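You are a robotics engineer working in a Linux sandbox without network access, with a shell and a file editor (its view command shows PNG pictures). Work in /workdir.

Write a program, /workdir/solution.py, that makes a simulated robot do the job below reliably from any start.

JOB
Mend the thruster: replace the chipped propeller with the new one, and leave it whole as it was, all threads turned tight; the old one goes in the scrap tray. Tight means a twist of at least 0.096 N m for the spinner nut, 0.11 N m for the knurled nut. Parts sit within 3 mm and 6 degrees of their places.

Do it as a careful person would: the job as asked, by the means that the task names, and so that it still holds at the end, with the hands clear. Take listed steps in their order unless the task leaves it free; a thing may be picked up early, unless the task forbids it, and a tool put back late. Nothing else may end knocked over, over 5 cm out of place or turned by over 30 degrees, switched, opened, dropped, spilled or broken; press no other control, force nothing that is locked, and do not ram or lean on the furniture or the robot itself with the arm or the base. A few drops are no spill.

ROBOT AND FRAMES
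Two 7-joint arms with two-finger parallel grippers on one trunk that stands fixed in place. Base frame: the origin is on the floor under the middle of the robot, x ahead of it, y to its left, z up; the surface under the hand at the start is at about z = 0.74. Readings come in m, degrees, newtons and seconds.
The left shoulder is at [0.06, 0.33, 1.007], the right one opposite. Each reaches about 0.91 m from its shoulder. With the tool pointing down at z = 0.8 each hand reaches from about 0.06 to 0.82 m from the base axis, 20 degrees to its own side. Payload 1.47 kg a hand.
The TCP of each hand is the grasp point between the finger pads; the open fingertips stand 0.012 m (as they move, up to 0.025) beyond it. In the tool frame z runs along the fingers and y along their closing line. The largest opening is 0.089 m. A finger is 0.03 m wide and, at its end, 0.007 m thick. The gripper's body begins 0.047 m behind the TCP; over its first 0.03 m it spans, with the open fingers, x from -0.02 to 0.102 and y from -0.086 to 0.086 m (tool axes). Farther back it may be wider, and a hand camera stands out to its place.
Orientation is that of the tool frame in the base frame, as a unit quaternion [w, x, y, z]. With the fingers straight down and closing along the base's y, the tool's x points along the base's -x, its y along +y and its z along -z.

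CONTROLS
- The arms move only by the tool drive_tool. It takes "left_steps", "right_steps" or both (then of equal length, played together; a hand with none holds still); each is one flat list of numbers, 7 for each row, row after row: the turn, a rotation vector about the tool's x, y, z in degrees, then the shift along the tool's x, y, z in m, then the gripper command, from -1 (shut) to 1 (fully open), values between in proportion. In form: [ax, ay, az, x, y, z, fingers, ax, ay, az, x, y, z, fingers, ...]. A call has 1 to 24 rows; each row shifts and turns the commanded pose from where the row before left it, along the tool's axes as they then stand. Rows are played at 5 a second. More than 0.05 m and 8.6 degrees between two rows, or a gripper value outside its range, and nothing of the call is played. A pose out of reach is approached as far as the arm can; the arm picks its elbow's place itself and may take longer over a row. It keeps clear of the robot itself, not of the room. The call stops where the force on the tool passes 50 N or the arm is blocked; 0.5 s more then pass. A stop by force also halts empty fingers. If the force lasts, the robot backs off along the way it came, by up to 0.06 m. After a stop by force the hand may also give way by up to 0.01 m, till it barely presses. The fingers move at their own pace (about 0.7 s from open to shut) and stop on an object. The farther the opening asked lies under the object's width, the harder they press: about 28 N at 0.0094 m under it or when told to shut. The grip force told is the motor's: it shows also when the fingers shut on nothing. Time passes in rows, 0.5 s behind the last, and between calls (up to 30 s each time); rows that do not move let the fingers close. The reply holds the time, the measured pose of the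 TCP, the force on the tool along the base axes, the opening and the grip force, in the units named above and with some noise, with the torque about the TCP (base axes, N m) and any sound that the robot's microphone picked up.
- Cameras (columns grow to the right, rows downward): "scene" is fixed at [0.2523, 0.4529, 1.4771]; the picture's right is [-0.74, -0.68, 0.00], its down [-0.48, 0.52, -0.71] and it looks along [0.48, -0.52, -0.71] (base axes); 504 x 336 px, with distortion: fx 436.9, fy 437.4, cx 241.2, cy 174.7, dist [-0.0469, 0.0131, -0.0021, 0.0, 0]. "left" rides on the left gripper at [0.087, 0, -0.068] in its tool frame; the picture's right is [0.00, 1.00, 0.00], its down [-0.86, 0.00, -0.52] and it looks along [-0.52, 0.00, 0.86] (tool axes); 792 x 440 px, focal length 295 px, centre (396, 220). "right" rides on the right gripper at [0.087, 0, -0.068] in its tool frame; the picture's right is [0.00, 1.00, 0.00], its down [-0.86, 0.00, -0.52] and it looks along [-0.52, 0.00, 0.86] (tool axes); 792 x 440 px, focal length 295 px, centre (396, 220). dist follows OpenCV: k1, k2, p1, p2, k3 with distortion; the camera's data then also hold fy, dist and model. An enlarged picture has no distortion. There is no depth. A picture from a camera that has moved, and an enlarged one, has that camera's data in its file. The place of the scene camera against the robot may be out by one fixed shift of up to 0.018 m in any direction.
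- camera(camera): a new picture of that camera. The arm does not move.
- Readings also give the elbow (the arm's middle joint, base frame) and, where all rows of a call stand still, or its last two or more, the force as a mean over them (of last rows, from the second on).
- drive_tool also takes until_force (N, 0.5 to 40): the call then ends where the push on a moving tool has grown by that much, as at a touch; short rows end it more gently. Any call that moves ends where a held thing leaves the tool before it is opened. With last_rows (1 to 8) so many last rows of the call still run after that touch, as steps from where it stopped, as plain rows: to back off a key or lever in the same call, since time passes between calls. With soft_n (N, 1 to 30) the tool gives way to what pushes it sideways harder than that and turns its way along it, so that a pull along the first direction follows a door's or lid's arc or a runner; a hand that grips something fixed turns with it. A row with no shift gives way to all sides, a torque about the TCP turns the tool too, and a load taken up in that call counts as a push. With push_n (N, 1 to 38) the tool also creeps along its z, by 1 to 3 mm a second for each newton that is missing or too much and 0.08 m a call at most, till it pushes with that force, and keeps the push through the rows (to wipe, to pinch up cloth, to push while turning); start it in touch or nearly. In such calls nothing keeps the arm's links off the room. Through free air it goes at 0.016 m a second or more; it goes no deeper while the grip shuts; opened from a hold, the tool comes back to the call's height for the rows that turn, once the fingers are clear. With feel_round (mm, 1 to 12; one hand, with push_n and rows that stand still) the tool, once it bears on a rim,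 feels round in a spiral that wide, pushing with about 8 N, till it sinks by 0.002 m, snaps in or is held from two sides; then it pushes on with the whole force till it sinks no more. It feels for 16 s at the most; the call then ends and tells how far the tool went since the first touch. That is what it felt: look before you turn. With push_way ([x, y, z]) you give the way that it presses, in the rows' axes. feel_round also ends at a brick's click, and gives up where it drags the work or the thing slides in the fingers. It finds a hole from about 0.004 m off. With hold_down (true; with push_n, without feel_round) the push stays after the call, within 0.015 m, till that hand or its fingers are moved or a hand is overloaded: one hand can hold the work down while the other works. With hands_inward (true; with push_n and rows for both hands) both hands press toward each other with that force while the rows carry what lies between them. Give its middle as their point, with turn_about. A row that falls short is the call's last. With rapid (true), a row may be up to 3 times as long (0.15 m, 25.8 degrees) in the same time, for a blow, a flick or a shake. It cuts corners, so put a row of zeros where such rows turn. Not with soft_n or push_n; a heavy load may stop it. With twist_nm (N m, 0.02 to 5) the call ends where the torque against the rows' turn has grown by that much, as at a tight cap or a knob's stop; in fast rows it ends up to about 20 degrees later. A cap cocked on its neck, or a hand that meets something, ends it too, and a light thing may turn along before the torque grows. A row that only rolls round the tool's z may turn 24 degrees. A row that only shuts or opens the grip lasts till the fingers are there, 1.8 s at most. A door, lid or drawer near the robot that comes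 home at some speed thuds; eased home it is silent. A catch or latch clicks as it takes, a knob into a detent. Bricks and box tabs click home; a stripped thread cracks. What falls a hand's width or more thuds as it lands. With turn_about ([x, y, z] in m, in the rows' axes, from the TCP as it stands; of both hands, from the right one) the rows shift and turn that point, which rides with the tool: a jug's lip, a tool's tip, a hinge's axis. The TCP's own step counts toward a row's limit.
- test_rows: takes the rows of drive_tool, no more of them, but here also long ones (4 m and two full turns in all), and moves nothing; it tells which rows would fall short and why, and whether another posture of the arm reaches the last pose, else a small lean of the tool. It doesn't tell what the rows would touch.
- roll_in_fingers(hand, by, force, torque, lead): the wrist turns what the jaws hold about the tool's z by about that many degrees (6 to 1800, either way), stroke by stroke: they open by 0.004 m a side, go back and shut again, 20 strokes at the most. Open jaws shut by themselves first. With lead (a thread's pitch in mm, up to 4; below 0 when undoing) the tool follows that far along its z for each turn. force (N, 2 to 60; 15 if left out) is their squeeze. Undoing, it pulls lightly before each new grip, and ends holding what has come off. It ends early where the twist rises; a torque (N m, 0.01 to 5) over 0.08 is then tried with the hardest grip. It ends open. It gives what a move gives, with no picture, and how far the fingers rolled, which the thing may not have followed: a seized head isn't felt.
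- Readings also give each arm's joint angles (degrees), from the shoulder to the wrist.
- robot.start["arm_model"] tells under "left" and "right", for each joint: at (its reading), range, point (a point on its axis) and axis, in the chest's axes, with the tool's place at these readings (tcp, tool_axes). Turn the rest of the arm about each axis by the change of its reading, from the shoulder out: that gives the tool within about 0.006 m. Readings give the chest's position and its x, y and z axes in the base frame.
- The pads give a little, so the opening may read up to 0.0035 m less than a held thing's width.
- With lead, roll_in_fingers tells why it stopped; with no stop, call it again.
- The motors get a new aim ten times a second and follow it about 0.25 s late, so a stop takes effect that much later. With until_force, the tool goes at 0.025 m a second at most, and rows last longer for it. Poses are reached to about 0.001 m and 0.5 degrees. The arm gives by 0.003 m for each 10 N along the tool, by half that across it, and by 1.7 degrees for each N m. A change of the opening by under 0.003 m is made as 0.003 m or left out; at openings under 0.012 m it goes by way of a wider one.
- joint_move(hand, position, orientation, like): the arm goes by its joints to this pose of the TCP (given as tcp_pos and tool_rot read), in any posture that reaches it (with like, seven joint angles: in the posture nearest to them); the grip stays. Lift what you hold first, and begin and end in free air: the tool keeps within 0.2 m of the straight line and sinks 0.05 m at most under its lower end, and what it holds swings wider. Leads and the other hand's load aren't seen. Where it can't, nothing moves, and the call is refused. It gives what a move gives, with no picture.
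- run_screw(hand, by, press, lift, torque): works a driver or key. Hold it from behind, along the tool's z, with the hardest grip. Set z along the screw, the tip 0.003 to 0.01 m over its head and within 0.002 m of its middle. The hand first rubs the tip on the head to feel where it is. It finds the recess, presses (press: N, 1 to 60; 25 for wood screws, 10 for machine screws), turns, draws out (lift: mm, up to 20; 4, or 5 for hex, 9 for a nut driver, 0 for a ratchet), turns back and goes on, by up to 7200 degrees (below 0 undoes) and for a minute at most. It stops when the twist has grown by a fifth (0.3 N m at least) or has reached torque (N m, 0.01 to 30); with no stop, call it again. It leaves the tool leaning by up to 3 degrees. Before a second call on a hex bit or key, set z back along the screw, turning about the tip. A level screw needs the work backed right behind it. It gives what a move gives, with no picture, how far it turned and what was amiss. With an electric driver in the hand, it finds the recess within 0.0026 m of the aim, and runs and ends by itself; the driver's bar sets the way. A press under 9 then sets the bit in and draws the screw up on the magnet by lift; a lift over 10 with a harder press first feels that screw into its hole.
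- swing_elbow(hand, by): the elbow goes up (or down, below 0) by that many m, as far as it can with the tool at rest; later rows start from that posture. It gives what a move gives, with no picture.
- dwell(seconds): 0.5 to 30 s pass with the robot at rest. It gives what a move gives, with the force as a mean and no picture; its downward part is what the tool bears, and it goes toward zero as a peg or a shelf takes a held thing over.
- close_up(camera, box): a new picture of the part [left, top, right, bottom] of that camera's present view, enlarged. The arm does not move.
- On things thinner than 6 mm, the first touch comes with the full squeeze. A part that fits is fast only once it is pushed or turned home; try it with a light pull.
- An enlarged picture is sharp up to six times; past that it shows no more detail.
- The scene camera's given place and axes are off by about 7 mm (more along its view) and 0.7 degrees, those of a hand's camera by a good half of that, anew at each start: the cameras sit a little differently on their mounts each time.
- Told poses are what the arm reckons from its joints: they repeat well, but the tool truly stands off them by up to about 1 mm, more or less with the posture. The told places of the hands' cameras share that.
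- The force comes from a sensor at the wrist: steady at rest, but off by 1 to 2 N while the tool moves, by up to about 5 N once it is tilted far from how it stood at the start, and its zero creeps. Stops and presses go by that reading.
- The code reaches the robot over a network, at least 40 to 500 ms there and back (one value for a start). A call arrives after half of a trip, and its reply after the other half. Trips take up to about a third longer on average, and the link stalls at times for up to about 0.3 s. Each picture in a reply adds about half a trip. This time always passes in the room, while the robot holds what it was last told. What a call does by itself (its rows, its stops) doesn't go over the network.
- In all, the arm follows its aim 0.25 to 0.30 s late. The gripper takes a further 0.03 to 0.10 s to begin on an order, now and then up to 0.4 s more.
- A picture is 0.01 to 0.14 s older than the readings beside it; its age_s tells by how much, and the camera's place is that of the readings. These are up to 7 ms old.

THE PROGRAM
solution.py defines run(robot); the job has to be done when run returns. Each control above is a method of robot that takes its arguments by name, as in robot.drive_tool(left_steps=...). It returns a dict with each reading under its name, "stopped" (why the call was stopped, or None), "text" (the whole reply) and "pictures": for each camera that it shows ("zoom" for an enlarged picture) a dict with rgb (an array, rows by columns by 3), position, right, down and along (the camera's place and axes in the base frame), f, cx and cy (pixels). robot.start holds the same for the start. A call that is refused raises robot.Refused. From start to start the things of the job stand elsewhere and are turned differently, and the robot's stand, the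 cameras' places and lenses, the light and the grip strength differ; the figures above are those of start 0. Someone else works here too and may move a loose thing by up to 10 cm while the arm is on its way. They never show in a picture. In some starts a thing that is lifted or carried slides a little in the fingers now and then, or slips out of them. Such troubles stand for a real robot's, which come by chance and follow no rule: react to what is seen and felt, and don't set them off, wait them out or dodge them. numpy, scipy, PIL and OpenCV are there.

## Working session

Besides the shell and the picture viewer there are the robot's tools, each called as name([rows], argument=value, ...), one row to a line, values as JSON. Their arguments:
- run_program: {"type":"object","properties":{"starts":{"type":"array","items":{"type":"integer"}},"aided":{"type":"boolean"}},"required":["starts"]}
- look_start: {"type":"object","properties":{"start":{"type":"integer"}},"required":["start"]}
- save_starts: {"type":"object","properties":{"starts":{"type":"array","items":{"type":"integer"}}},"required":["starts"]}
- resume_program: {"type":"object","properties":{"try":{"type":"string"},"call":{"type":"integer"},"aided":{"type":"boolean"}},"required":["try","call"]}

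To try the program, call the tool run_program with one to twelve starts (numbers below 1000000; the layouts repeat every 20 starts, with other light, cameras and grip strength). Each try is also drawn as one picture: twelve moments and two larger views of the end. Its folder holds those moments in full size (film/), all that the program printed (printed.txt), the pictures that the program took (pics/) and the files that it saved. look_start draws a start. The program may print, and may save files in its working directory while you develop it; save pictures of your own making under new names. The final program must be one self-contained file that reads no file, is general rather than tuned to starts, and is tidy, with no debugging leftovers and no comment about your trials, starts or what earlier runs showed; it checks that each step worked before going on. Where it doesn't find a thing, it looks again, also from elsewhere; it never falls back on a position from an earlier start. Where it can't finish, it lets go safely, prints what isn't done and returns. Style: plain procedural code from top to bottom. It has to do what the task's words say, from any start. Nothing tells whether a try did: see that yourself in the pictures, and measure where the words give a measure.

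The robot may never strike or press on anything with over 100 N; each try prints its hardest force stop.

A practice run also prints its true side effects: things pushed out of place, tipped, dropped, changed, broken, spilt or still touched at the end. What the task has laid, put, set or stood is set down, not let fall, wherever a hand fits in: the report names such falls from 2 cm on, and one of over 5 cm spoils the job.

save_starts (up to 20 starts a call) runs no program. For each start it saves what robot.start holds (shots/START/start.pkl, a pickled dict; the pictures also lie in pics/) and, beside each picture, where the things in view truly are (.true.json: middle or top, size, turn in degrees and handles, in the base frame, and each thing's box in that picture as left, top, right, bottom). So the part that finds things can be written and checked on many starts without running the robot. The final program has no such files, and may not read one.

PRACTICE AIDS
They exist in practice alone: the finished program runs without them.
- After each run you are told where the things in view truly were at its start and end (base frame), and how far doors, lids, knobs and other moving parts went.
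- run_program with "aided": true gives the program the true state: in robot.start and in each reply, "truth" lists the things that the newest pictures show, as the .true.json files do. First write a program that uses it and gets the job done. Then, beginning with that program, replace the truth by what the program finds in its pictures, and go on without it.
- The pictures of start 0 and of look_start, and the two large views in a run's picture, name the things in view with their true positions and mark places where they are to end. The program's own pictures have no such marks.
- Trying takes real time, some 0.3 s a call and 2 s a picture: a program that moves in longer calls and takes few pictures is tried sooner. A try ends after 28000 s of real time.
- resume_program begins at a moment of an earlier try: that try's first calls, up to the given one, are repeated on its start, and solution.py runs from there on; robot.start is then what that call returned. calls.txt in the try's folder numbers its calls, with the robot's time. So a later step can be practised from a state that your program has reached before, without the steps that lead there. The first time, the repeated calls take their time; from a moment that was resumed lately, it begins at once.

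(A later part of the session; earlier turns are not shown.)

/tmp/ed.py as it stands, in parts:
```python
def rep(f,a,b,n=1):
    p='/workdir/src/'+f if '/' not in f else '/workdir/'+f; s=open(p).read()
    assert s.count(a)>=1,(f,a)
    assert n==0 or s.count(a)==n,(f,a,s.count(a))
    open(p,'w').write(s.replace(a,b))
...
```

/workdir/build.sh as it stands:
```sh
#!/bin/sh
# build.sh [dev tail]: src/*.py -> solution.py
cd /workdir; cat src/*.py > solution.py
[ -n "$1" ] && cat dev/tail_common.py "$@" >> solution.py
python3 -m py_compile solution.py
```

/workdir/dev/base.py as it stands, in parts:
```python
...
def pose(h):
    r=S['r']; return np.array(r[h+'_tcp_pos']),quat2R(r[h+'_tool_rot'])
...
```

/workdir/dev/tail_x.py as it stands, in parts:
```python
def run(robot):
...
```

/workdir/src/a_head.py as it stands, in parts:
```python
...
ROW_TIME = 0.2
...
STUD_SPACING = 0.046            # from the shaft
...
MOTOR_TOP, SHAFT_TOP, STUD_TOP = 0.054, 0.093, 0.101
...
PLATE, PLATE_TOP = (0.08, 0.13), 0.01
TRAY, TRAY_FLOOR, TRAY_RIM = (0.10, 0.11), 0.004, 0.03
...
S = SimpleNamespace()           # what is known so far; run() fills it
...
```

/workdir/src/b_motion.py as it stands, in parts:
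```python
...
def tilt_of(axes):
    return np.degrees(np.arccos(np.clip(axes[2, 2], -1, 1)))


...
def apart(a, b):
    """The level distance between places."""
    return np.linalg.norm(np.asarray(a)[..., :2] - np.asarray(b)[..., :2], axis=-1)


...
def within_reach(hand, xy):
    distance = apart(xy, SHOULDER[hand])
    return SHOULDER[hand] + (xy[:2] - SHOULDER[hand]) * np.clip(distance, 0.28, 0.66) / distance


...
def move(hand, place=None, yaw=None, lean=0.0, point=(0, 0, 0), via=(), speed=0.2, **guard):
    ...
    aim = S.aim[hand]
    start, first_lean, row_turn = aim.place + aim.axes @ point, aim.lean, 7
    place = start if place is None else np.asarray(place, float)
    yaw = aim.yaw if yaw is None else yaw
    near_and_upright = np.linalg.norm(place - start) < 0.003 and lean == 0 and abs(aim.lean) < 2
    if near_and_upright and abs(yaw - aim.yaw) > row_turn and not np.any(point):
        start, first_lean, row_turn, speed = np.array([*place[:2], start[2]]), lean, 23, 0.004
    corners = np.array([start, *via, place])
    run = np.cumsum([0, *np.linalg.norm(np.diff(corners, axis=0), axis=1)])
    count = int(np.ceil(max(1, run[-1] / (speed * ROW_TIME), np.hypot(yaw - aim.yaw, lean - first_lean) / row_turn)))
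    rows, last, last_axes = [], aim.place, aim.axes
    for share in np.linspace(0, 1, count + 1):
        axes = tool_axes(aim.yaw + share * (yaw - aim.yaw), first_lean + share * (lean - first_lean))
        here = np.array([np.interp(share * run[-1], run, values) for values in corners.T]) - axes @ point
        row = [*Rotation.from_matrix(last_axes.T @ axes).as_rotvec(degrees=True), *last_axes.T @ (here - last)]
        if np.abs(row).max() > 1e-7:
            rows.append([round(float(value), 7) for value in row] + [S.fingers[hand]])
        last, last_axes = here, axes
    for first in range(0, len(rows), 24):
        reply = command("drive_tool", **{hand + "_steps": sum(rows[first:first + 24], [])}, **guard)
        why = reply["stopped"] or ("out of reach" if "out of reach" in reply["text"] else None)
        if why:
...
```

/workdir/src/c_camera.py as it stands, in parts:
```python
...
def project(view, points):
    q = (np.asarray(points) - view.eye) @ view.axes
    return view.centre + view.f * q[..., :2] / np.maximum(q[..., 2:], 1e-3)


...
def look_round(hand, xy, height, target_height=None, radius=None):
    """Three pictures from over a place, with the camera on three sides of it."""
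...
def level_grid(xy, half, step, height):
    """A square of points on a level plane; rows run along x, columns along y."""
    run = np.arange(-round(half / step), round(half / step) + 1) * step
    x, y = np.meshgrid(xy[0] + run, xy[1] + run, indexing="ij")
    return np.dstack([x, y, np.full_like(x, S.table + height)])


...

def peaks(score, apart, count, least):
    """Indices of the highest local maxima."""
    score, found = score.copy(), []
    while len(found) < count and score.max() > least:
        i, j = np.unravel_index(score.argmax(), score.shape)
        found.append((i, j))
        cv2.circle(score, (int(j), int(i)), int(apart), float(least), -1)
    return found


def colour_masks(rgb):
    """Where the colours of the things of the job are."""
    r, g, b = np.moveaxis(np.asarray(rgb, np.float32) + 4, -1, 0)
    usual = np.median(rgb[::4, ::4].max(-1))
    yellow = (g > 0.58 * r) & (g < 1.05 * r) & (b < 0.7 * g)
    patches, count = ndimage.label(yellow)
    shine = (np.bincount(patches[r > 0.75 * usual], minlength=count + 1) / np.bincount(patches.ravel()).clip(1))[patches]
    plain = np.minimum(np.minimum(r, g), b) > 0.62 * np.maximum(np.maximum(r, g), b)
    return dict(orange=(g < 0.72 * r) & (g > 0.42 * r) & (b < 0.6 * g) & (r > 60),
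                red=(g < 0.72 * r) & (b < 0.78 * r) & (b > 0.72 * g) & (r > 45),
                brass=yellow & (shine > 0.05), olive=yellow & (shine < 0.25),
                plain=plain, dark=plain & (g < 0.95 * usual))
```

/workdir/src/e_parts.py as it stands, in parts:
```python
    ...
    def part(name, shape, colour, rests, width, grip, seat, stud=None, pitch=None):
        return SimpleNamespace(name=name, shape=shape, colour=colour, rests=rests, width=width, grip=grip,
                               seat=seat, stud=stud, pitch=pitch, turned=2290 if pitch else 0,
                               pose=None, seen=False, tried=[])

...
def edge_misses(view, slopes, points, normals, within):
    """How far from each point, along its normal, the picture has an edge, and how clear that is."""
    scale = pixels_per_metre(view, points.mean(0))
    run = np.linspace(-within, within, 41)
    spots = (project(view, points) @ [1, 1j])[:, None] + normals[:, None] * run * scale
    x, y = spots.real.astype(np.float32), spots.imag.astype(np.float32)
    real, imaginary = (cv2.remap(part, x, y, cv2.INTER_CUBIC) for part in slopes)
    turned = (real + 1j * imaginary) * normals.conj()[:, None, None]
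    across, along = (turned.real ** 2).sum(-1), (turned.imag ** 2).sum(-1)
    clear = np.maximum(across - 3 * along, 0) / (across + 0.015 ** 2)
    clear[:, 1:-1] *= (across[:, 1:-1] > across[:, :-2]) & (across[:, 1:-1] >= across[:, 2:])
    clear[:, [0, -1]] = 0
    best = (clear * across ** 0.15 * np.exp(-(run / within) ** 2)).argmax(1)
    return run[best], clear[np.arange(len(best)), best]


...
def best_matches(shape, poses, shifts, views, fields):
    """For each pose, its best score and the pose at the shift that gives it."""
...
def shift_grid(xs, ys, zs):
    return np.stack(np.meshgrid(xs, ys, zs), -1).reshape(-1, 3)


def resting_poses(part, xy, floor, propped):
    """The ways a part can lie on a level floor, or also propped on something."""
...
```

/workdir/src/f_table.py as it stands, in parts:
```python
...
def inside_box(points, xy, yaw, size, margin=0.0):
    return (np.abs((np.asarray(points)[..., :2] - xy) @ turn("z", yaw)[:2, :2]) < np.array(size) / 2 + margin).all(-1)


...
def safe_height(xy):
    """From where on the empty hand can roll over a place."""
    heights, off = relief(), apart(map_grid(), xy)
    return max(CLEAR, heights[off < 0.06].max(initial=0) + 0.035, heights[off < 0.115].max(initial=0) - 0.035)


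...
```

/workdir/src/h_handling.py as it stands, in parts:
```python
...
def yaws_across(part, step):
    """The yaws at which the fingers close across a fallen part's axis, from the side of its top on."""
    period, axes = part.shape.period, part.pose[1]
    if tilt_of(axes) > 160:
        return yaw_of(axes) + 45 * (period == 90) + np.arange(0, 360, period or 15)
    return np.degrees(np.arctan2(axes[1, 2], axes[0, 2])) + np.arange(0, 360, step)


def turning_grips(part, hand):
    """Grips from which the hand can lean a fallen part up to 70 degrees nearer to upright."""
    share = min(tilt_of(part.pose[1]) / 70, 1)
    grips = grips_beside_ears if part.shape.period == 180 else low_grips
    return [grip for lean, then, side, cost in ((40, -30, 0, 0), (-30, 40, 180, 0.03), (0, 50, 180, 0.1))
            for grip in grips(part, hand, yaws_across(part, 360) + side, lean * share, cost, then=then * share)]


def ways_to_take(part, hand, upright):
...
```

```bash
cd /workdir && cat src/f_table.py src/g_finding.py
```

```text
# ---------------------------------------------------------------- the table and the tray

def map_grid(height=0.0):
    return level_grid(S.centre, MAP_HALF, MAP_STEP, height)


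def map_cell(points):
    """Row and column on the map."""
    return (np.asarray(points)[..., :2] - S.centre + MAP_HALF) / MAP_STEP


def bare_table(view):
    """Where a picture shows nothing but the table's own plain surface."""
    grid = map_grid()
    shade = np.log(sample(view, grid) + 10)
    smooth = cv2.GaussianBlur(shade, (0, 0), 0.7)
    even = np.linalg.norm(np.gradient(smooth, axis=(0, 1)), axis=0).max(-1) < 0.045
    patches, count = ndimage.label(even & in_sight(view, grid, 0.004))
    close = np.bincount(patches[apart(grid, S.centre) < 0.2], minlength=count + 1)[1:]
    bare = np.zeros(patches.shape, bool)
    if count:
        own = np.median(shade[patches == close.argmax() + 1], axis=0)
        for patch in np.flatnonzero(np.bincount(patches.ravel())[1:] * MAP_STEP ** 2 > 0.004) + 1:
            unlike = np.median(shade[patches == patch], axis=0) - own
            if abs(unlike.mean()) < 0.17 and np.ptp(unlike) < 0.1:
                bare |= patches == patch
    return bare


def tray_in(views):
    """The middle and yaw of a red patch of the tray's size near the thruster, or None."""
    grid = map_grid(TRAY_RIM - 0.004)
    red, seen = np.zeros((2, *grid.shape[:2]), np.float32)
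    for view in views:
        sight = in_sight(view, grid)
        red, seen = red + (colour_masks(sample(view, grid))["red"] & sight), seen + sight
    red = np.where(seen > 0, red / np.maximum(seen, 1), 0.4)
    patch, found = level_grid([0, 0], 0.09, MAP_STEP, 0), []
    for yaw in range(0, 180, 3):
        core, edge, outer = (inside_box(patch, [0, 0], yaw, TRAY, margin) for margin in (-0.015, 0.002, 0.016))
        inside, around = edge - 0.7 * core, outer & ~edge
        score = cv2.filter2D(red, -1, inside / inside.sum() - around / around.sum())
        score -= apart(grid, S.centre) > 0.33
        found.append((score.max(), grid.reshape(-1, 3)[score.argmax(), :2], yaw))
    score, xy, yaw = max(found, key=lambda item: item[0])
    return (xy, yaw) if score > 0.5 else None


def survey(hand, xy=None):
    """Note where the tray stands, and where the table is free but for the parts of the job."""
    views = look_round(hand, S.centre if xy is None else xy, 0.33)
    free = np.any([bare_table(view) for view in views], axis=0)
    for part in S.parts:
        if part.seen:
            free |= S.free & (apart(map_grid(), part.pose[0]) < part.shape.reach + 0.025)
    S.free = ndimage.binary_closing(free, iterations=1)
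    S.tray = tray_in(views)


def inside_box(points, xy, yaw, size, margin=0.0):
    return (np.abs((np.asarray(points)[..., :2] - xy) @ turn("z", yaw)[:2, :2]) < np.array(size) / 2 + margin).all(-1)


def relief(without=None):
    """A map of how high things stand. From the table's front edge on, what is not known
    is taken to rise steeply from its rim."""
    grid = map_grid()
    taken = ~S.free
    taken[:S.free.any(axis=1).argmax()] = False
    for part in S.parts:
        if part.pose is not None:
            taken &= apart(grid, part.pose[0]) > part.shape.reach + 0.02
    heights = taken * np.minimum(0.005 + 1.5 * MAP_STEP * ndimage.distance_transform_edt(taken), HIGH)
    heights[inside_box(grid, S.centre, S.heading, PLATE, 0.015)] = 0
    if S.tray:
        heights[inside_box(grid, *S.tray, TRAY, 0.015)] = 0
        heights[inside_box(grid, *S.tray, TRAY, 0.002)] = TRAY_RIM
        heights[inside_box(grid, *S.tray, TRAY, -0.009)] = TRAY_FLOOR
    heights[inside_box(grid, S.centre, S.heading, PLATE)] = PLATE_TOP
    heights[inside_box(grid, S.centre, S.heading, (0.01, 2 * STUD_SPACING)) | (apart(grid, S.centre) < 0.021)] = MOTOR_TOP
    heights[apart(grid, S.centre) < 0.004] = SHAFT_TOP
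    for stud in stud_places(S.centre, S.heading):
        heights[apart(grid, stud) < 0.007] = STUD_TOP
    for part in S.parts:
        if part is not without and part.seen:
            middle, points = part.pose[0], part.pose[0] + body_points(part, part.pose[1])
            under = np.zeros(heights.shape, np.uint8)
            for row, column in map_cell(points).round().astype(int).tolist():
                cv2.line(under, (column, row), tuple(map_cell(middle).round().astype(int).tolist()[::-1]), 1, 2)
            heights = np.maximum(heights, under * (points[:, 2].max() - S.table))
    return heights


def gap_maps(without):
    """For each layer over the table, a map of the level distance to things (below 0 within them)."""
    heights, layers = relief(without), []
    if without and without.seen:
        middle, axes = without.pose
        own = apart(map_grid(), middle) < without.shape.radius
        heights[own] = np.minimum(heights[own], max(middle[2] - S.table - depth_of(without.shape, axes) - 0.002, 0))
    for height in np.arange(0, 0.2, MAP_LAYER):
        free = (heights <= height).astype(np.uint8)
        layers.append(cv2.distanceTransform(free, cv2.DIST_L2, 5) - cv2.distanceTransform(1 - free, cv2.DIST_L2, 5)
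                      + 0.5 - free)
    return np.clip(np.array(layers) * MAP_STEP, -0.05, 0.05)


@cache
def hand_points(width):
    """Points in the tool's frame that fill the fingers as they close to that width,
    their links, the body, the camera and the wrist."""
    tip, shut, wide = tip_length(width), width / 2 - 0.003, opening_for(width) / 2
    boxes = [(-0.015, 0.015, shut, wide + 0.008, tip - 0.01, tip),
             (-0.015, 0.015, shut, wide + 0.016, -0.015, tip - 0.01),
             (-0.02, 0.02, 0, min(wide + 0.045, 0.086), -0.047, -0.015), (-0.022, 0.022, 0, 0.08, -0.08, -0.047),
             (0.02, 0.102, 0, 0.05, -0.08, -0.047), (-0.05, 0.06, 0, 0.07, -0.2, -0.09)]
    points = []
    for box in boxes:
        step = 0.006 if box[5] > 0 else 0.008 if box[5] > -0.05 else 0.02
        points.extend(shift_grid(*(np.linspace(a, b, int((b - a) / step) + 2) for a, b in zip(box[::2], box[1::2]))))
    return np.concatenate([points, np.array(points) * [1, -1, 1]])


def crowding(gaps, grip):
    """0 where the open hand has room, 1 where it touches something, more where it is in it."""
    points = hand_points(round(grip.width, 3)) @ tool_axes(grip.yaw, grip.lean).T + grip.place
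    layer = np.ceil((points[:, 2] - S.table) / MAP_LAYER)
    gap = ndimage.map_coordinates(gaps, [layer, *map_cell(points).T], order=1, mode="nearest").min()
    return np.exp(-max(gap, 0) / 0.003) + 100 * max(-gap, 0)


def new_grip(place, yaw, lean, width, cost=0.0, rough=False, then=None):
    """A pose of the hand round something that wide; the cost counts against it.
    A rough grip may turn the part; then: the lean at which the part is to be put down again."""
    return SimpleNamespace(place=place, yaw=yaw, lean=lean, width=width, cost=cost, rough=rough, then=then)


def roomiest(hand, part, grips):
    """The grip that has most room, is easy for the arm and is unlike those tried before."""
    gaps, costs = gap_maps(part), []
    for grip in grips:
        alike = sum(np.exp(-(nearest_turn(grip.yaw - old.yaw, 0, 180) / 30) ** 2 - ((grip.lean - old.lean) / 30) ** 2
                           - (np.linalg.norm(grip.place - old.place) / 0.012) ** 2)
                    for old in (part.tried if part else []))
        costs.append(grip.cost + crowding(gaps, grip) + strain(hand, grip) + 0.5 * alike)
    return grips[np.argmin(costs)]


def safe_height(xy):
    """From where on the empty hand can roll over a place."""
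    heights, off = relief(), apart(map_grid(), xy)
    return max(CLEAR, heights[off < 0.06].max(initial=0) + 0.035, heights[off < 0.115].max(initial=0) - 0.035)


def room_round(without):
    """A map of the distance to the nearest thing or edge."""
    grid = map_grid()
    room = ndimage.distance_transform_edt(S.free & ~inside_box(grid, S.centre, S.heading, PLATE, 0.025)) * MAP_STEP
    for part in S.parts:
        if part is not without and part.pose is not None:
            room = np.minimum(room, apart(grid, part.pose[0]) - part.shape.reach)
    return room


def free_spots(hands, radius, without=None):
    """Places near the thruster where a thing of this radius has room round it, each with a cost."""
    grid, room = map_grid(), room_round(without)
    score = (np.minimum(room - radius, 0.04) - 0.06 * apart(grid, S.centre) - (room < radius + 0.005)
             - 0.3 * np.maximum(np.abs(grid[..., 0] - S.centre[0] + 0.05) - 0.05, 0))
    for hand in hands:
        score -= np.maximum(np.abs(apart(grid, SHOULDER[hand]) - 0.47) - 0.17, 0)
    if without and without.stud is not None:        # a nut is not to be carried across the open nozzle
        stud = stud_places(S.centre, S.heading)[without.stud]
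        score -= 0.6 * np.maximum(apart(grid, stud) - apart(grid, S.centre), 0)
    if score.max() < -0.5:
        raise Unfinished("there is no room on the table")
    return [(grid[cell][:2], 20 * (score.max() - score[cell]))
            for cell in peaks(score, 0.03 / MAP_STEP, 16, score.max() - 0.03)]


def touch_table(hand):
    """Find the table's height with the fingertips."""
    spot, _ = free_spots([hand], 0.03)[0]
    grips = [new_grip(at(spot, 0.025), yaw, 0, 0.018) for yaw in wrist_yaws(hand, spot)]
    go_over(hand, spot, CLEAR, roomiest(hand, None, grips).yaw, 0.03)
    move(hand, at(spot, 0.06), speed=0.025, until_force=3)
    if not move(hand, at(spot, -0.01), speed=0.012, until_force=3):
        raise Unfinished("the table was not felt")
    settle(hand)
    S.table = tool_pose(hand)[0][2] - tip_length(0.03)
    rise(hand, CLEAR)


def find_thruster():
    """Find the thruster, the table's height and how both cameras sit."""
    for hand, spot in (("right", [0.44, -0.03]), ("left", [0.42, 0.15]), ("right", [0.42, -0.2]), ("left", [0.55, 0.05])):
        go_over(hand, spot, 0.34, easy_yaw(hand, spot), FULL_OPENING)
        for S.centre, S.heading in thruster_candidates(take_picture(hand))[:2]:
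            hands = sorted(SIDE, key=lambda name: -apart(S.centre, SHOULDER[name]))
            if not reaches(hands[0], S.centre):
                continue
            survey(hands[0])
            touch_table(hands[0])
            if all(calibrate(name, S.centre, S.heading) or calibrate(name, S.centre, S.heading) for name in hands):
                S.centre, S.heading = S.shaft[hands[1]], S.yaw[hands[1]]
                survey(hands[1])
                return
    raise Unfinished("the thruster was not found")


def find_tray(hand):
    for shift in ([0, 0], [-0.08, -0.14], [-0.08, 0.14]):
        survey(hand, S.centre + shift)
        if S.tray:
            return
    raise Unfinished("the scrap tray was not found")


# ---------------------------------------------------------------- finding loose parts

def seat_of(part, hand):
    """Where a part belongs on the thruster, as this arm reckons it."""
    xy = S.shaft[hand] if part.stud is None else S.studs[hand][part.stud]
    yaw = S.yaw[hand] + (BLADE_YAW if part.shape.period == 90 else 0)
    return at(xy, part.seat + part.shape.height / 2), turn("z", yaw)


def lookalikes(part):
    return [other for other in S.parts if other is not part and abs(other.shape.reach - part.shape.reach) < 0.005]


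def is_another(part, middle):
    return any(other.seen and np.linalg.norm(other.pose[0] - middle) < 0.012 for other in lookalikes(part))


def colour_share(part, pose, view):
    """How much of a part's picture has its colour."""
    points = outline(part.shape, pose, view)[0]
    area = np.zeros(view.rgb.shape[:2], np.uint8)
    if len(points) > 2:
        cv2.fillConvexPoly(area, cv2.convexHull(project(view, points).astype(np.int32)), 1)
    return (colour_masks(view.rgb)[part.colour] * area).sum() / (area.sum() + 1)


def likely_places(part, views, xy, aloft):
    """Where the pictures seem to show a part, on the table round a place or up on the thruster:
    places, each with the height of what the part lies on."""
    half, floors = (0.04, np.arange(0.03, 0.105, 0.006)) if aloft else (0.08, np.array([0, PLATE_TOP]))
    fields = [edge_field(part, view, at(xy, floors.mean()), 0.0025) for view in views]
    run = np.arange(-0.02, 0.02, 0.002)
    shifts, found = shift_grid(run, run, floors - floors.mean()), []
    for tile in level_grid(xy, half, 0.04, floors.mean() + 0.007).reshape(-1, 3):
        busy = [np.abs(values_at(field, *project(view, tile + shifts * [1.5, 1.5, 1]).T)) > 0.2
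                for view, field in zip(views, fields)]
        if np.median(np.mean(busy, axis=1)) > 0.02:
            found.append(best_matches(part.shape, resting_poses(part, tile, floors.mean(), aloft), shifts, views, fields)[0])
    places = []
    for score, (middle, axes) in sorted(found, key=lambda item: -item[0]):
        if score > 0.13 and not is_another(part, middle) and all(apart(middle, place) > 0.02 for place, _ in places):
            places.append((middle[:2], aloft * (middle[2] - S.table - depth_of(part.shape, axes) - 0.004)))
    return places


def best_refined(part, poses, views):
    """Fit poses to three pictures; returns how well the best one then explains them, and that pose."""
    best = 0, None
    for start in poses:
        pose, _ = fit_pose(part.shape, start, views, np.eye(3), [0.003, 0.003, 0.002, 6, 6, 10])
        shares = [fit_pose(part.shape, pose, [view], view.axes, [5e-4, 5e-4, 1e-4, 0.1, 0.1, 0.1])[1]
                  * min(1, colour_share(part, pose, view) / 0.3) for view in views]
        share = np.average(sorted(shares), weights=[1, 3, 3])
        if share > best[0]:
            best = share, pose
    return best


def examine(part, views, xy, floor):
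    """How well a part near a place, on a floor or a little over it, explains the pictures,
    and the pose in which it does so best."""
    fields = [edge_field(part, view, at(xy, floor), 0.0015) for view in views]
    run = np.arange(-0.018, 0.0181, 0.0015)
    matches = best_matches(part.shape, resting_poses(part, xy, floor, propped=True),
                           shift_grid(run, run, [0, TRAY_FLOOR, PLATE_TOP]), views, fields)
    starts, tilts = [], []
    for score, pose in matches:
        tilt = round(tilt_of(pose[1]))
        if tilts.count(tilt) < 2 and score > max(0.1, 0.6 * matches[0][0]):
            starts.append(pose)
            tilts.append(tilt)
    if starts and not part.shape.period:
        spots = [xy, *(middle for middle, _ in starts[:4])]
        starts += [(at(spot, floor + part.shape.height / 2), np.eye(3)) for spot in spots]
    share, pose = best_refined(part, starts, views)
    if share:
        share, pose = best_refined(part, [pose, (pose[0], pose[1] @ turn("y", 180))], views)
    run, before = np.arange(-0.004, 0.0041, 0.002), 0.2
    while before < share < 0.55:
        matches = best_matches(part.shape, other_turns(part.shape, pose), shift_grid(run, run, run), views, fields)
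        before = share + 0.03
        share, pose = best_refined(part, [pose] + [start for _, start in matches[:5]], views)
    return share, pose


def inspect(part, hand, xy, floor=0.0):
    """Look closely for a part at a place, from three sides; note its pose if it is there."""
    height = floor + 0.004 + part.shape.height / 2
    views = look_round(hand, xy, max(safe_height(within_reach(hand, xy)), height + 0.07), height, part.shape.reach + 0.028)
    share, pose = examine(part, views, xy, floor)
    expected = share and part.pose is not None and np.linalg.norm(pose[0] - part.pose[0]) < 0.003
    if share < (0.35 if expected else 0.45) or is_another(part, pose[0]):
        return False
    for rival in {other.colour: other for other in lookalikes(part) if other.colour != part.colour}.values():
        rival_share, rival_pose = examine(rival, views, pose[0], floor)
        if rival_share > share and np.linalg.norm(rival_pose[0] - pose[0]) < 0.012:
            return False
    part.pose, part.seen = pose, True
    return True


def find(part, goal):
    """Look for a part where it was last, then on the thruster and farther and farther round."""
    part.seen = False
    last = S.centre if part.pose is None else part.pose[0][:2]
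    around = shift_grid([-0.15, 0, 0.15], [-0.3, -0.15, 0, 0.15, 0.3], [0])[:, :2] + S.centre
    stations = [(xy, False) for xy in (last, *sorted(around[apart(around, last) > 0.03], key=lambda xy: apart(xy, last)))]
    if part.pose is not None:
        hand = hand_for(last, goal)
        seat = seat_of(part, hand)[0]
        if apart(last, seat) < 0.02 and inspect(part, hand, seat[:2], part.seat) or inspect(part, hand, last):
            return
        stations.insert(1 if apart(last, S.centre) < 0.12 else 6, (S.centre, True))
    refuted = []
    for station, aloft in stations:
        views = look_round(hand_for(station, station), station, 0.25, *((0.08, 0.08) if aloft else (0.01, 0.115)))
        for place, floor in likely_places(part, views, station, aloft)[:3]:
            if sum(np.linalg.norm(at(place, floor) - other) < 0.012 for other in refuted) < 2:
                if inspect(part, hand_for(place, goal), place, floor):
                    return
                refuted.append(at(place, floor))
    raise Unfinished(f"the {part.name} was not found")


def look_in_hand():
    """See how the held part sits between the fingers."""
    held = S.held
    shape = held.part.shape
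    view = take_picture(held.hand, pose_in_hand(held)[0], shape.reach + 0.012)
    middle, axes = pose_in_hand(held)
    tool_place, tool = view.tool
    run = np.arange(-0.012, 0.0121, 0.001)
    poses = [(middle, tool @ turn("y", pitch) @ held.axes) for pitch in (0, -8, 8, -16, 16, -28, 28)]
    matches = best_matches(shape, poses, shift_grid(run, [0], run) @ tool.T, [view],
                           [edge_field(held.part, view, middle, 0.001)])
    fits = [fit_pose(shape, pose, [view], tool, [0.003, 0.0005, 0.003, 0.3, 3, 5])
            for pose in [(middle, axes)] + [pose for _, pose in matches[:3]]]
    (middle, axes), share = max(fits, key=lambda fit: fit[1] - 10 * np.linalg.norm(fit[0][0] - middle))
    if share > 0.4:
        held.middle, held.axes = (middle - tool_place) @ tool, tool.T @ axes
    return share > 0.4
```

```bash
cd /workdir && cat dev/tail_common.py dev/tail_none.py dev/tail_slip.py dev/tail_drop.py dev/ed.py dev/rep.sh; ls runs
```

```text
# ================================================================ dev only
import pickle, time, sys, traceback
np.set_printoptions(suppress=True, precision=1, linewidth=250)
LOG = []
DEV = SimpleNamespace(truth=[], tag='', log=open('log.txt', 'w'), t=0, depth=0)
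def dlog(*a): print(*a, file=DEV.log, flush=True)
class Proxy:
    def __init__(self, robot): self.r = robot; self.start = robot.start; self.Refused = robot.Refused; self.n = 0
    def __getattr__(self, name):
        def f(**k):
            self.n += 1
            r = getattr(self.r, name)(**k)
            if name in ('camera', 'close_up'): DEV.truth = r.get('truth') or []
            elif name not in ('dwell', 'test_rows'):
                h = k.get('hand') or ('left' if 'left_steps' in k else 'right')
                w, x, y, z = r[h + '_tool_rot']; A = Rotation.from_quat([x, y, z, w]).as_matrix()
                extra = ' | '.join(l for l in r['text'].split('\n') if not l.startswith(('left_', 'right_', 'chest', 'time_s', 'right joints', 'left joints')))
                dlog('      #%d %6.1f %s %s n%d' % (self.n, r['time_s'], name[:5], h[0], len(k.get(h + '_steps', [])) // 7), np.round(np.array(r[h + '_tcp_pos']) * 1000, 1), 'y%.1f l%.1f r%.1f' % (np.degrees(np.arctan2(-A[0, 1], A[1, 1])), np.degrees(np.arctan2(A[2, 0], -A[2, 2])), np.degrees(A[2, 1])),
                     'F', r[h + '_ft_force'], 'Mz', r[h + '_moment'][2], 'w', r[h + '_gripper_width'], r[h + '_gripper_force'], 'q', np.round(r[h + '_joint angles']).astype(int), extra[:150].replace('stopped in row', 'STOP').replace('the force on the tool changed by as much as asked', 'touch'))
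            if 'time_s' in r: DEV.t = r['time_s']
            return r
        return f
_take = take_picture
def take_picture(hand, point=None, radius=0.03):
    v = _take(hand, point, radius)
    d = {k: x for k, x in vars(v).items()}
    fr = sys._getframe(1)
    if fr.f_code.co_name == 'look_round': fr = fr.f_back
    part = fr.f_locals.get('part') or (S.held.part if S.held else None)
    d.update(rgb=cv2.imencode('.png', v.rgb.astype(np.uint8))[1], truth=DEV.truth, hand=hand, tag=DEV.tag, caller=fr.f_code.co_name, t=DEV.t, point=point, table=S.table, mount=S.mount[hand], shaft=dict(S.shaft), n=len(LOG),
             part=part and [p is part for p in S.parts].index(True), floors=None, floor=fr.f_locals.get('floor'), centre_xy=getattr(S, 'centre', None), heading=getattr(S, 'heading', None), held=S.held and (S.held.middle, S.held.axes))
    LOG.append(0)
    with open('views.pkl', 'ab') as f: pickle.dump(d, f)
    dlog('      pic', d['n'], d['caller'])
    return v
def truth_of(part, near):
    word = {'nozzle': 'nozzle'}.get(part.name, part.name)
    T = [t for t in DEV.truth if word in t['name'] and 'centre' in t and 'goal' not in t['name']]
    return min(T, key=lambda t: np.linalg.norm(np.array(t['centre']) - near), default=None)
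def versus(part, pose):
    t = truth_of(part, pose[0])
    s = 'at %s tilt %.1f yaw %.1f' % (pose[0] * 1000, tilt_of(pose[1]), yaw_of(pose[1]))
    return s + (' | err %s true tilt %s yaw %s' % ((pose[0] - t['centre']) * 1000, t['tilt'], t['yaw']) if t else ' | no truth')
def brief(x):
    if isinstance(x, SimpleNamespace): return getattr(x, 'name', 'ns')
    if isinstance(x, np.ndarray): return str(x * 1000) if x.ndim == 1 else 'M'
    if isinstance(x, (list, tuple)): return '[' + ','.join(brief(y) for y in x[:4]) + ']'
    if isinstance(x, float): return '%.4g' % x
    return str(x)
def traced(name):
    f = globals()[name]
    def g(*a, **k):
        pad = '  ' * DEV.depth; dlog('>%s%s(%s) t=%.0f' % (pad, name, ', '.join(map(brief, a)), DEV.t)); DEV.depth += 1; t0 = time.process_time()
        try: r = f(*a, **k)
        except Exception as e:
            dlog('<%s%s RAISED %r' % (pad, name, e)); raise
        finally: DEV.depth -= 1
        more = ''
        if name == 'examine': more = ' share %.2f ' % r[0] + (versus(a[0], r[1]) + ' col %.2f' % np.median([colour_share(a[0], r[1], v) for v in a[1]]) if r[1] else '')
        if name == 'inspect' and not r: more = ' TRUE %s' % (truth_of(a[0], at(a[2], 0)),)
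        if name == 'screw_down': more = ' turned %s' % [round(p.turned) for p in S.parts]
        if name == 'look_in_hand': more = ' share %.2f mid %s lean %.1f ' % (DEV.best, S.held.middle * 1000, upright_lean(S.held)) + versus(S.held.part, pose_in_hand(S.held))
        if name == 'calibrate' and r: more = ' mount %s shaft %s yaw %.2f' % (S.mount[a[0]] * 1000, S.shaft[a[0]] * 1000, S.yaw[a[0]])
        if name == 'roomiest': more = ' %s wrist %.0f lean %.0f w %.1f cost %.2f crowd %.2f rough %s' % (r.place * 1000, r.yaw - middle_yaw(a[0], r.place), r.lean, r.width * 1000, r.cost, crowding(gap_maps(a[1]), r), r.rough)
        if name == 'touch_table': more = ' %.4f' % S.table
        if name == 'survey': more = ' tray %s' % brief(S.tray); cv2.imwrite('free%d.png' % len(LOG), S.free.astype(np.uint8) * 255)
        if name in ('set_down', 'put_on') and S.held: more = ' height %.1f' % (height_of_held() * 1000)
        dlog('<%s%s -> %s%s cpu %.1f' % (pad, name, '' if name == 'examine' else brief(r), more, time.process_time() - t0))
        return r
    g.__name__ = name; globals()[name] = g
def _spy(frame, event, arg):
    if event == 'call' and frame.f_code.co_name in ('look_in_hand',):
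        frame.f_trace_lines = False
        def done(fr, ev, arg):
            if ev == 'return': DEV.best = fr.f_locals.get('best', fr.f_locals.get('share'))
            return done
        return done
for _n in 'thruster_candidates calibrate survey touch_table likely_places examine inspect find look_in_hand grasp lift set_down park fetch put_on unscrew tighten screw_down take_off scrap is_seated fit let_go roomiest turn_up lay_out check_on'.split():
    if _n in globals(): traced(_n)
_run = run
def run(robot):
    sys.settrace(_spy)
    try: _run(Proxy(robot))
    except Exception: dlog(traceback.format_exc()); print(traceback.format_exc()[-600:])
    finally: sys.settrace(None)
SL = SimpleNamespace(held=None, left=None, rng=None, count=0)
class SlipProxy(Proxy):
    def drive_tool(self, **k):
        inner = Proxy.__getattr__(self, 'drive_tool')
        if SL.rng is None:
            SL.rng = np.random.default_rng(int(abs(self.start['right_tcp_pos'][0] * 1e4 + self.start['left_tcp_pos'][1] * 1e5)) + int(self.start['pictures']['scene']['rgb'].sum() % 1000))
        if S.held is not SL.held:
            SL.held = S.held
            SL.left = SL.rng.uniform(0.04, 0.2) if S.held and SL.rng.random() < 0.45 and SL.count < 6 else None
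        names = [f.name for f in traceback.extract_stack()]
        if S.held and SL.left is not None and ('carry' in names or 'lift' in names):
            key = S.held.hand + '_steps'
            rows = np.array(k[key]).reshape(-1, 7)
            run = np.cumsum(np.linalg.norm(rows[:, 3:6], axis=1))
            if run[-1] > SL.left and 'until_force' not in k:
                i = int(np.argmax(run > SL.left))
                rows = rows[:i + 2].copy(); rows[i:, 6] = finger_command(S.held.width + 0.012)
                SL.left = None; SL.count += 1
                r = inner(**{key: rows.ravel().tolist()})
                dlog('@@ dropped', S.held.part.name, r[S.held.hand + '_tcp_pos'])
                print('own drop', S.held.part.name, r['time_s'])
                return inner(**{key: [0, 0, 0, 0, 0, 0, -1]})
            SL.left -= run[-1]
        return inner(**k)
def run(robot):
    sys.settrace(_spy)
    try: _run(SlipProxy(robot))
    except Exception: dlog(traceback.format_exc()); print(traceback.format_exc()[-600:])
    finally: sys.settrace(None)
PLAN = [(5, 3), (0, 3), (1, 0), (2, 2), (3, 3)]
def run(robot):
    sys.settrace(_spy)
    robot = Proxy(robot)
    rng = np.random.default_rng(int(abs(robot.start['right_tcp_pos'][0] * 1e4 + robot.start['left_tcp_pos'][1] * 1e5)))
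    S.robot, S.reading, S.table, S.held, S.tray = robot, robot.start, TABLE_GUESS, None, None
    S.aim, S.shaft, S.studs, S.yaw = {}, {}, {}, {}
    S.fingers = {hand: finger_command(opening_of(hand)) for hand in SIDE}
    S.mount = {hand: np.zeros(6) for hand in SIDE}
    for hand in SIDE: adopt_reading(hand)
    S.parts = list_parts()
    try:
        find_thruster()
        for part in S.parts[:5]:
            part.pose, part.seen = seat_of(part, hand_for(S.centre, S.centre)), True
        find(S.parts[5], S.centre)
        for k, count in PLAN:
            part = S.parts[k]; goal = seat_of(part, 'right')[0]
            try:
                for n in range(count + 1):
                    t0 = DEV.t
                    for _ in range(5):
                        try: fetch(part, goal); break
                        except Slipped: pass
                    if n: dlog('@@ recovered', part.name, 'in %.0f s' % (DEV.t - t0))
                    try:
                        if n == count: park(goal); break
                        hand = S.held.hand
                        spots = free_spots([hand], part.shape.reach, part); spot = spots[rng.integers(len(spots))][0]
                        way = spot - S.centre; way /= np.linalg.norm(way)
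                        xy = S.centre + way * rng.uniform(0.05, 0.12)
                        carry(xy, middle_yaw(hand, xy) + rng.uniform(-50, 50), rng.uniform(-10, 35))
                        set_fingers(hand, 0.08)
                        held, S.held = S.held, None
                        part.pose, part.seen = pose_in_hand(held), False
                        dlog('@@ dropped', part.name, part.pose[0] * 1000)
                    except Slipped: pass
            except (Unfinished, robot.Refused) as e:
                dlog('@@ FAILED', part.name, e); S.held = None
        let_go()
    except Exception: dlog(traceback.format_exc()); print(traceback.format_exc()[-600:])
    finally: sys.settrace(None)
def rep(f,a,b,n=1):
    p='/workdir/src/'+f if '/' not in f else '/workdir/'+f; s=open(p).read()
    assert s.count(a)>=1,(f,a)
    assert n==0 or s.count(a)==n,(f,a,s.count(a))
    open(p,'w').write(s.replace(a,b))
def redef(f,name,text):
    import re
    p='/workdir/src/'+f; s=open(p).read()
    m=re.search(r'^def '+name+r'\(.*?(?=^def |^# ----|\Z)',s,re.S|re.M); assert m,name
    t=text.strip('\n')
    tail=s[m.end():]
    s=s[:m.start()]+(t+'\n'+('\n\n' if tail else '') if t else '')+tail
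    open(p,'w').write(s.rstrip('\n')+'\n')
#!/bin/sh
# rep.sh 'runs/015_*': short report for each run
for r in $1; do echo "== $r"; grep -E '^<' $r/log.txt | grep -E 'RAISED|tighten|screw_down|(grasp|lift|set_down|put_on|is_seated|calibrate) -> False|Traceback' | sed 's/ cpu .*//; s/np.float64//g; s/  */ /g; s/^< *//; s/screw_down -> /sd /; s/tighten -> /T/' | cut -c1-90 | tr '\n' ';'; echo; done
002_start0
003_start0
004_start0
005_start0
006_start1
006_start10
006_start4
007_start1
007_start10
007_start11
007_start13
007_start16
007_start2
007_start3
007_start5
007_start6
007_start7
007_start8
007_start9
008_start0
009_start0
009_start1
009_start11
009_start5
010_start0
011_start0
011_start13
011_start15
011_start2
012_start13
012_start16
012_start2
012_start7
013_start22
013_start27
013_start33
013_start36
014_start3
015_start41
015_start42
015_start43
015_start44
016_start45
016_start46
016_start47
016_start48
016_start49
016_start50
016_start51
016_start52
016_start53
016_start54
016_start55
016_start56
017_start57
017_start58
017_start59
017_start60
017_start61
017_start62
017_start63
017_start64
017_start65
017_start66
017_start67
017_start68
018_start100
018_start101
018_start102
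018_start103
018_start104
018_start105
018_start106
018_start107
018_start108
018_start109
019_start100
019_start101
019_start103
019_start104
019_start105
019_start107
019_start108
019_start109
019_start110
019_start111
020_start103
```

```bash
cd /workdir && cp -r src /tmp/src_bak5 && awk 'length > 120 {print FILENAME": "FNR": "length}' src/*.py; python3 -m pyflakes --version 2>/dev/null; python3 - <<'E'
import ast,re,glob
src=''.join(open(f).read() for f in sorted(glob.glob('/workdir/src/*.py')))
t=ast.parse(src)
# unused globals / functions
names=[n.name for n in t.body if isinstance(n,(ast.FunctionDef,ast.ClassDef))]
for n in t.body:
    if isinstance(n,ast.Assign):
        for tg in n.targets:
            names+= [x.id for x in ast.walk(tg) if isinstance(x,ast.Name)]
for n in names:
    if len(re.findall(r'\b'+n+r'\b',src))<2: print('unused global',n)
for f in t.body:
    if isinstance(f,ast.FunctionDef):
        st={x.id for x in ast.walk(f) if isinstance(x,ast.Name) and isinstance(x.ctx,ast.Store)}|{a.arg for a in f.args.args}
        ld={x.id for x in ast.walk(f) if isinstance(x,ast.Name) and isinstance(x.ctx,ast.Load)}
        u=st-ld-{'_'}
        if u: print(f.name,u)
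        sh=st&set(names)
        if sh: print('shadow',f.name,sh)
E
```

```text
src/c_camera.py: 112: 121
src/f_table.py: 82: 122
src/f_table.py: 198: 122
src/g_finding.py: 40: 125
src/g_finding.py: 91: 123
src/g_finding.py: 109: 122
shadow move {'run'}
shadow level_grid {'run'}
shadow peaks {'apart'}
shadow edge_misses {'run'}
shadow likely_places {'run'}
shadow examine {'run'}
shadow look_in_hand {'run'}
```

```bash
cd /workdir && python3 - <<'E'
exec(open('dev/ed.py').read())
rep('h_handling.py','''    share = min(tilt_of(part.pose[1]) / 70, 1)
    grips = grips_beside_ears if part.shape.period == 180 else low_grips
    return [grip for lean, then, side, cost in ((40, -30, 0, 0), (-30, 40, 180, 0.03), (0, 50, 180, 0.1))
            for grip in grips(part, hand, yaws_across(part, 360) + side, lean * share, cost, then=then * share)]
''','''    share = min(tilt_of(part.pose[1]) / 70, 1)
    grips = grips_beside_ears if part.shape.period == 180 else low_grips
    ways = [(40, -30, 0, 0), (-30, 40, 180, 0.03)] + ([] if part.pitch else [(0, 50, 180, 0.1)])
    return [grip for lean, then, side, cost in ways
            for grip in grips(part, hand, yaws_across(part, 360) + side, lean * share, cost, then=then * share)]
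''')
# shadowed names
rep('b_motion.py','''    run = np.cumsum([0, *np.linalg.norm(np.diff(corners, axis=0), axis=1)])
    count = int(np.ceil(max(1, run[-1] / (speed * ROW_TIME), np.hypot(yaw - aim.yaw, lean - first_lean) / row_turn)))
''','''    way = np.cumsum([0, *np.linalg.norm(np.diff(corners, axis=0), axis=1)])
    count = int(np.ceil(max(1, way[-1] / (speed * ROW_TIME), np.hypot(yaw - aim.yaw, lean - first_lean) / row_turn)))
''')
rep('b_motion.py','np.interp(share * run[-1], run, values)','np.interp(share * way[-1], way, values)')
rep('c_camera.py','''    run = np.arange(-round(half / step), round(half / step) + 1) * step
    x, y = np.meshgrid(xy[0] + run, xy[1] + run, indexing="ij")''','''    span = np.arange(-round(half / step), round(half / step) + 1) * step
    x, y = np.meshgrid(xy[0] + span, xy[1] + span, indexing="ij")''')
rep('c_camera.py','def peaks(score, apart, count, least):','def peaks(score, spacing, count, least):')
rep('c_camera.py','int(apart), float(least)','int(spacing), float(least)')
rep('c_camera.py','''    shine = (np.bincount(patches[r > 0.75 * usual], minlength=count + 1) / np.bincount(patches.ravel()).clip(1))[patches]
''','''    bright = np.bincount(patches[r > 0.75 * usual], minlength=count + 1)
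    shine = (bright / np.bincount(patches.ravel()).clip(1))[patches]
''')
rep('e_parts.py','''    run = np.linspace(-within, within, 41)
    spots = (project(view, points) @ [1, 1j])[:, None] + normals[:, None] * run * scale''','''    span = np.linspace(-within, within, 41)
    spots = (project(view, points) @ [1, 1j])[:, None] + normals[:, None] * span * scale''')
rep('e_parts.py','''np.exp(-(run / within) ** 2)).argmax(1)
    return run[best]''','''np.exp(-(span / within) ** 2)).argmax(1)
    return span[best]''')
rep('f_table.py','''    heights[inside_box(grid, S.centre, S.heading, (0.01, 2 * STUD_SPACING)) | (apart(grid, S.centre) < 0.021)] = MOTOR_TOP
''','''    heights[inside_box(grid, S.centre, S.heading, (0.01, 2 * STUD_SPACING))] = MOTOR_TOP
    heights[apart(grid, S.centre) < 0.021] = MOTOR_TOP
''')
rep('f_table.py','''    for hand, spot in (("right", [0.44, -0.03]), ("left", [0.42, 0.15]), ("right", [0.42, -0.2]), ("left", [0.55, 0.05])):
''','''    for hand, spot in (("right", [0.44, -0.03]), ("left", [0.42, 0.15]),
                       ("right", [0.42, -0.2]), ("left", [0.55, 0.05])):
''')
rep('g_finding.py','''    run = np.arange(-0.02, 0.02, 0.002)
    shifts, found = shift_grid(run, run, floors - floors.mean()), []''','''    span = np.arange(-0.02, 0.02, 0.002)
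    shifts, found = shift_grid(span, span, floors - floors.mean()), []''')
rep('g_finding.py','''            found.append(best_matches(part.shape, resting_poses(part, tile, floors.mean(), aloft), shifts, views, fields)[0])
''','''            poses = resting_poses(part, tile, floors.mean(), aloft)
            found.append(best_matches(part.shape, poses, shifts, views, fields)[0])
''')
rep('g_finding.py','''    run = np.arange(-0.018, 0.0181, 0.0015)''','''    span = np.arange(-0.018, 0.0181, 0.0015)''')
rep('g_finding.py','shift_grid(run, run, [0, TRAY_FLOOR, PLATE_TOP])','shift_grid(span, span, [0, TRAY_FLOOR, PLATE_TOP])')
rep('g_finding.py','''    run, before = np.arange(-0.004, 0.0041, 0.002), 0.2''','''    span, before = np.arange(-0.004, 0.0041, 0.002), 0.2''')
rep('g_finding.py','shift_grid(run, run, run)','shift_grid(span, span, span)')
rep('g_finding.py','''    run = np.arange(-0.012, 0.0121, 0.001)''','''    span = np.arange(-0.012, 0.0121, 0.001)''')
rep('g_finding.py','shift_grid(run, [0], run)','shift_grid(span, [0], span)')
rep('g_finding.py','''    views = look_round(hand, xy, max(safe_height(within_reach(hand, xy)), height + 0.07), height, part.shape.reach + 0.028)
''','''    over = max(safe_height(within_reach(hand, xy)), height + 0.07)
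    views = look_round(hand, xy, over, height, part.shape.reach + 0.028)
''')
rep('g_finding.py','''    stations = [(xy, False) for xy in (last, *sorted(around[apart(around, last) > 0.03], key=lambda xy: apart(xy, last)))]
''','''    around = sorted(around[apart(around, last) > 0.03], key=lambda xy: apart(xy, last))
    stations = [(xy, False) for xy in (last, *around)]
''')
E
awk 'length > 120 {print FILENAME": "FNR": "length}' src/*.py; grep -n '\brun\b' src/*.py; cat dev/tail_x.py | head -60; cat dev/tr.py
```

```text
src/a_head.py:44:S = SimpleNamespace()           # what is known so far; run() fills it
src/c_camera.py:71:    """A square of points on a level plane; rows run along x, columns along y."""
src/j_job.py:107:def run(robot):

def run(robot):
    robot = Proxy(robot)
    S.robot, S.reading, S.table, S.held, S.tray = robot, robot.start, 0.7395, None, None
    S.aim, S.centre, S.heading = {}, np.array([0.48517609974422143, -0.019552192499044174]), 0.04038387903651371
    S.shaft = {h: S.centre for h in SIDE}; S.studs = {h: stud_places(S.centre, S.heading) for h in SIDE}; S.yaw = {h: S.heading for h in SIDE}
    S.fingers = {hand: finger_command(opening_of(hand)) for hand in SIDE}
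    S.mount = {h: np.array(x) for h, x in {'left': [0.002392029383637845, -0.001406558915572449, -0.004303912837757709, -0.0041766982662095, -0.0011294251520554495, 0.012113382514347461], 'right': [-0.001322466135587774, 0.0006195159828654341, 0.008072792414216321, 0.0011170185600564051, -0.0013361158297677238, 0.001078614326665941]}.items()}
    for hand in SIDE: adopt_reading(hand)
    S.parts = list_parts(); old = S.parts[4]; old.pose = (np.array([0.445, -0.155, 0.756]), np.eye(3))
    find_tray("right"); fetch(old, S.tray[0], upright=False); park(S.tray[0]); old.seen = False; scrap(old); let_go()
import sys,re
# tr.py run k [max]: short trace after the k-th own drop (or 'tA-B' for a time window)
L=open(sys.argv[1]+'/log.txt').read().split('\n'); sel=sys.argv[2]; mx=int(sys.argv[3]) if len(sys.argv)>3 else 30
k=0; on=False; out=[]; t=0; fails=0; last=None; n=0
num=lambda s:' '.join('%.0f'%float(x) for x in re.findall(r'-?\d+\.?\d*',s))
for l in L:
    m=re.search(r'#(\d+) +(\d+\.\d) ',l)
    if m: n,t=int(m[1]),float(m[2])
    if sel[0]=='t': a,b=map(float,sel[1:].split('-')); on=a<=t<=b
    elif l.startswith('@@ dropped'):
        k+=1; on=k==int(sel)
    if not on: continue
    s=None
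    if l.startswith('@@'): s=l
    elif re.match(r'< *examine',l):
        if last is None: last=l
    elif re.match(r'< *inspect',l):
        m=re.search(r'share (\S+) (?:at (\[.*?\]) tilt (\S+))?',last or ''); e=re.search(r'err (\[.*?\]) true tilt (\S+)',last or '')
        ok='True' in l.split('TRUE')[0]
        if m and (ok or (e and max(abs(float(x)) for x in num(e[1]).split())<15)):
            s='%s%s %s t%.0f'%('SEEN ' if ok else 'unseen ',m[1],num(m[2]),float(m[3]))+(' err %s t%s'%(num(e[1]),e[2]) if e else '')
        else: fails+=1
        last=None
    elif re.match(r'< *roomiest',l):
        m=re.search(r'(\[.*?\]) wrist (\S+) lean (\S+) w (\S+) cost (\S+) crowd (\S+) rough (\w)',l); out.append('   g %s wr%s l%s w%s c%s%s'%(num(m[1]),m[2],m[3],m[4],m[6],' R' if m[7]=='T' else '')); continue
    elif re.match(r'< *(grasp|set_down|put_on|screw_down|is_seated)',l) or re.match(r'< *lift.*(False|RAISED)',l):
        s=re.sub(r' cpu.*','',l[1:].strip()).replace('-> ','')+' #%d'%n
        if out and out[-1].startswith('   g'): out[-1]+=' '+s; continue
    if s:
        if fails: s='(%d x no) '%fails+s; fails=0
        out.append(s)
    if sel[0]!='t' and l.startswith(('@@ rec','@@ FAIL')): break
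print('\n'.join(out[:mx]))
```

```bash
cd /workdir && sed -i 's/^PLAN = .*/PLAN = [(0, 2), (1, 0), (2, 4)]/' dev/tail_drop.py && ./build.sh dev/tail_drop.py
```

```text
(no output)
```

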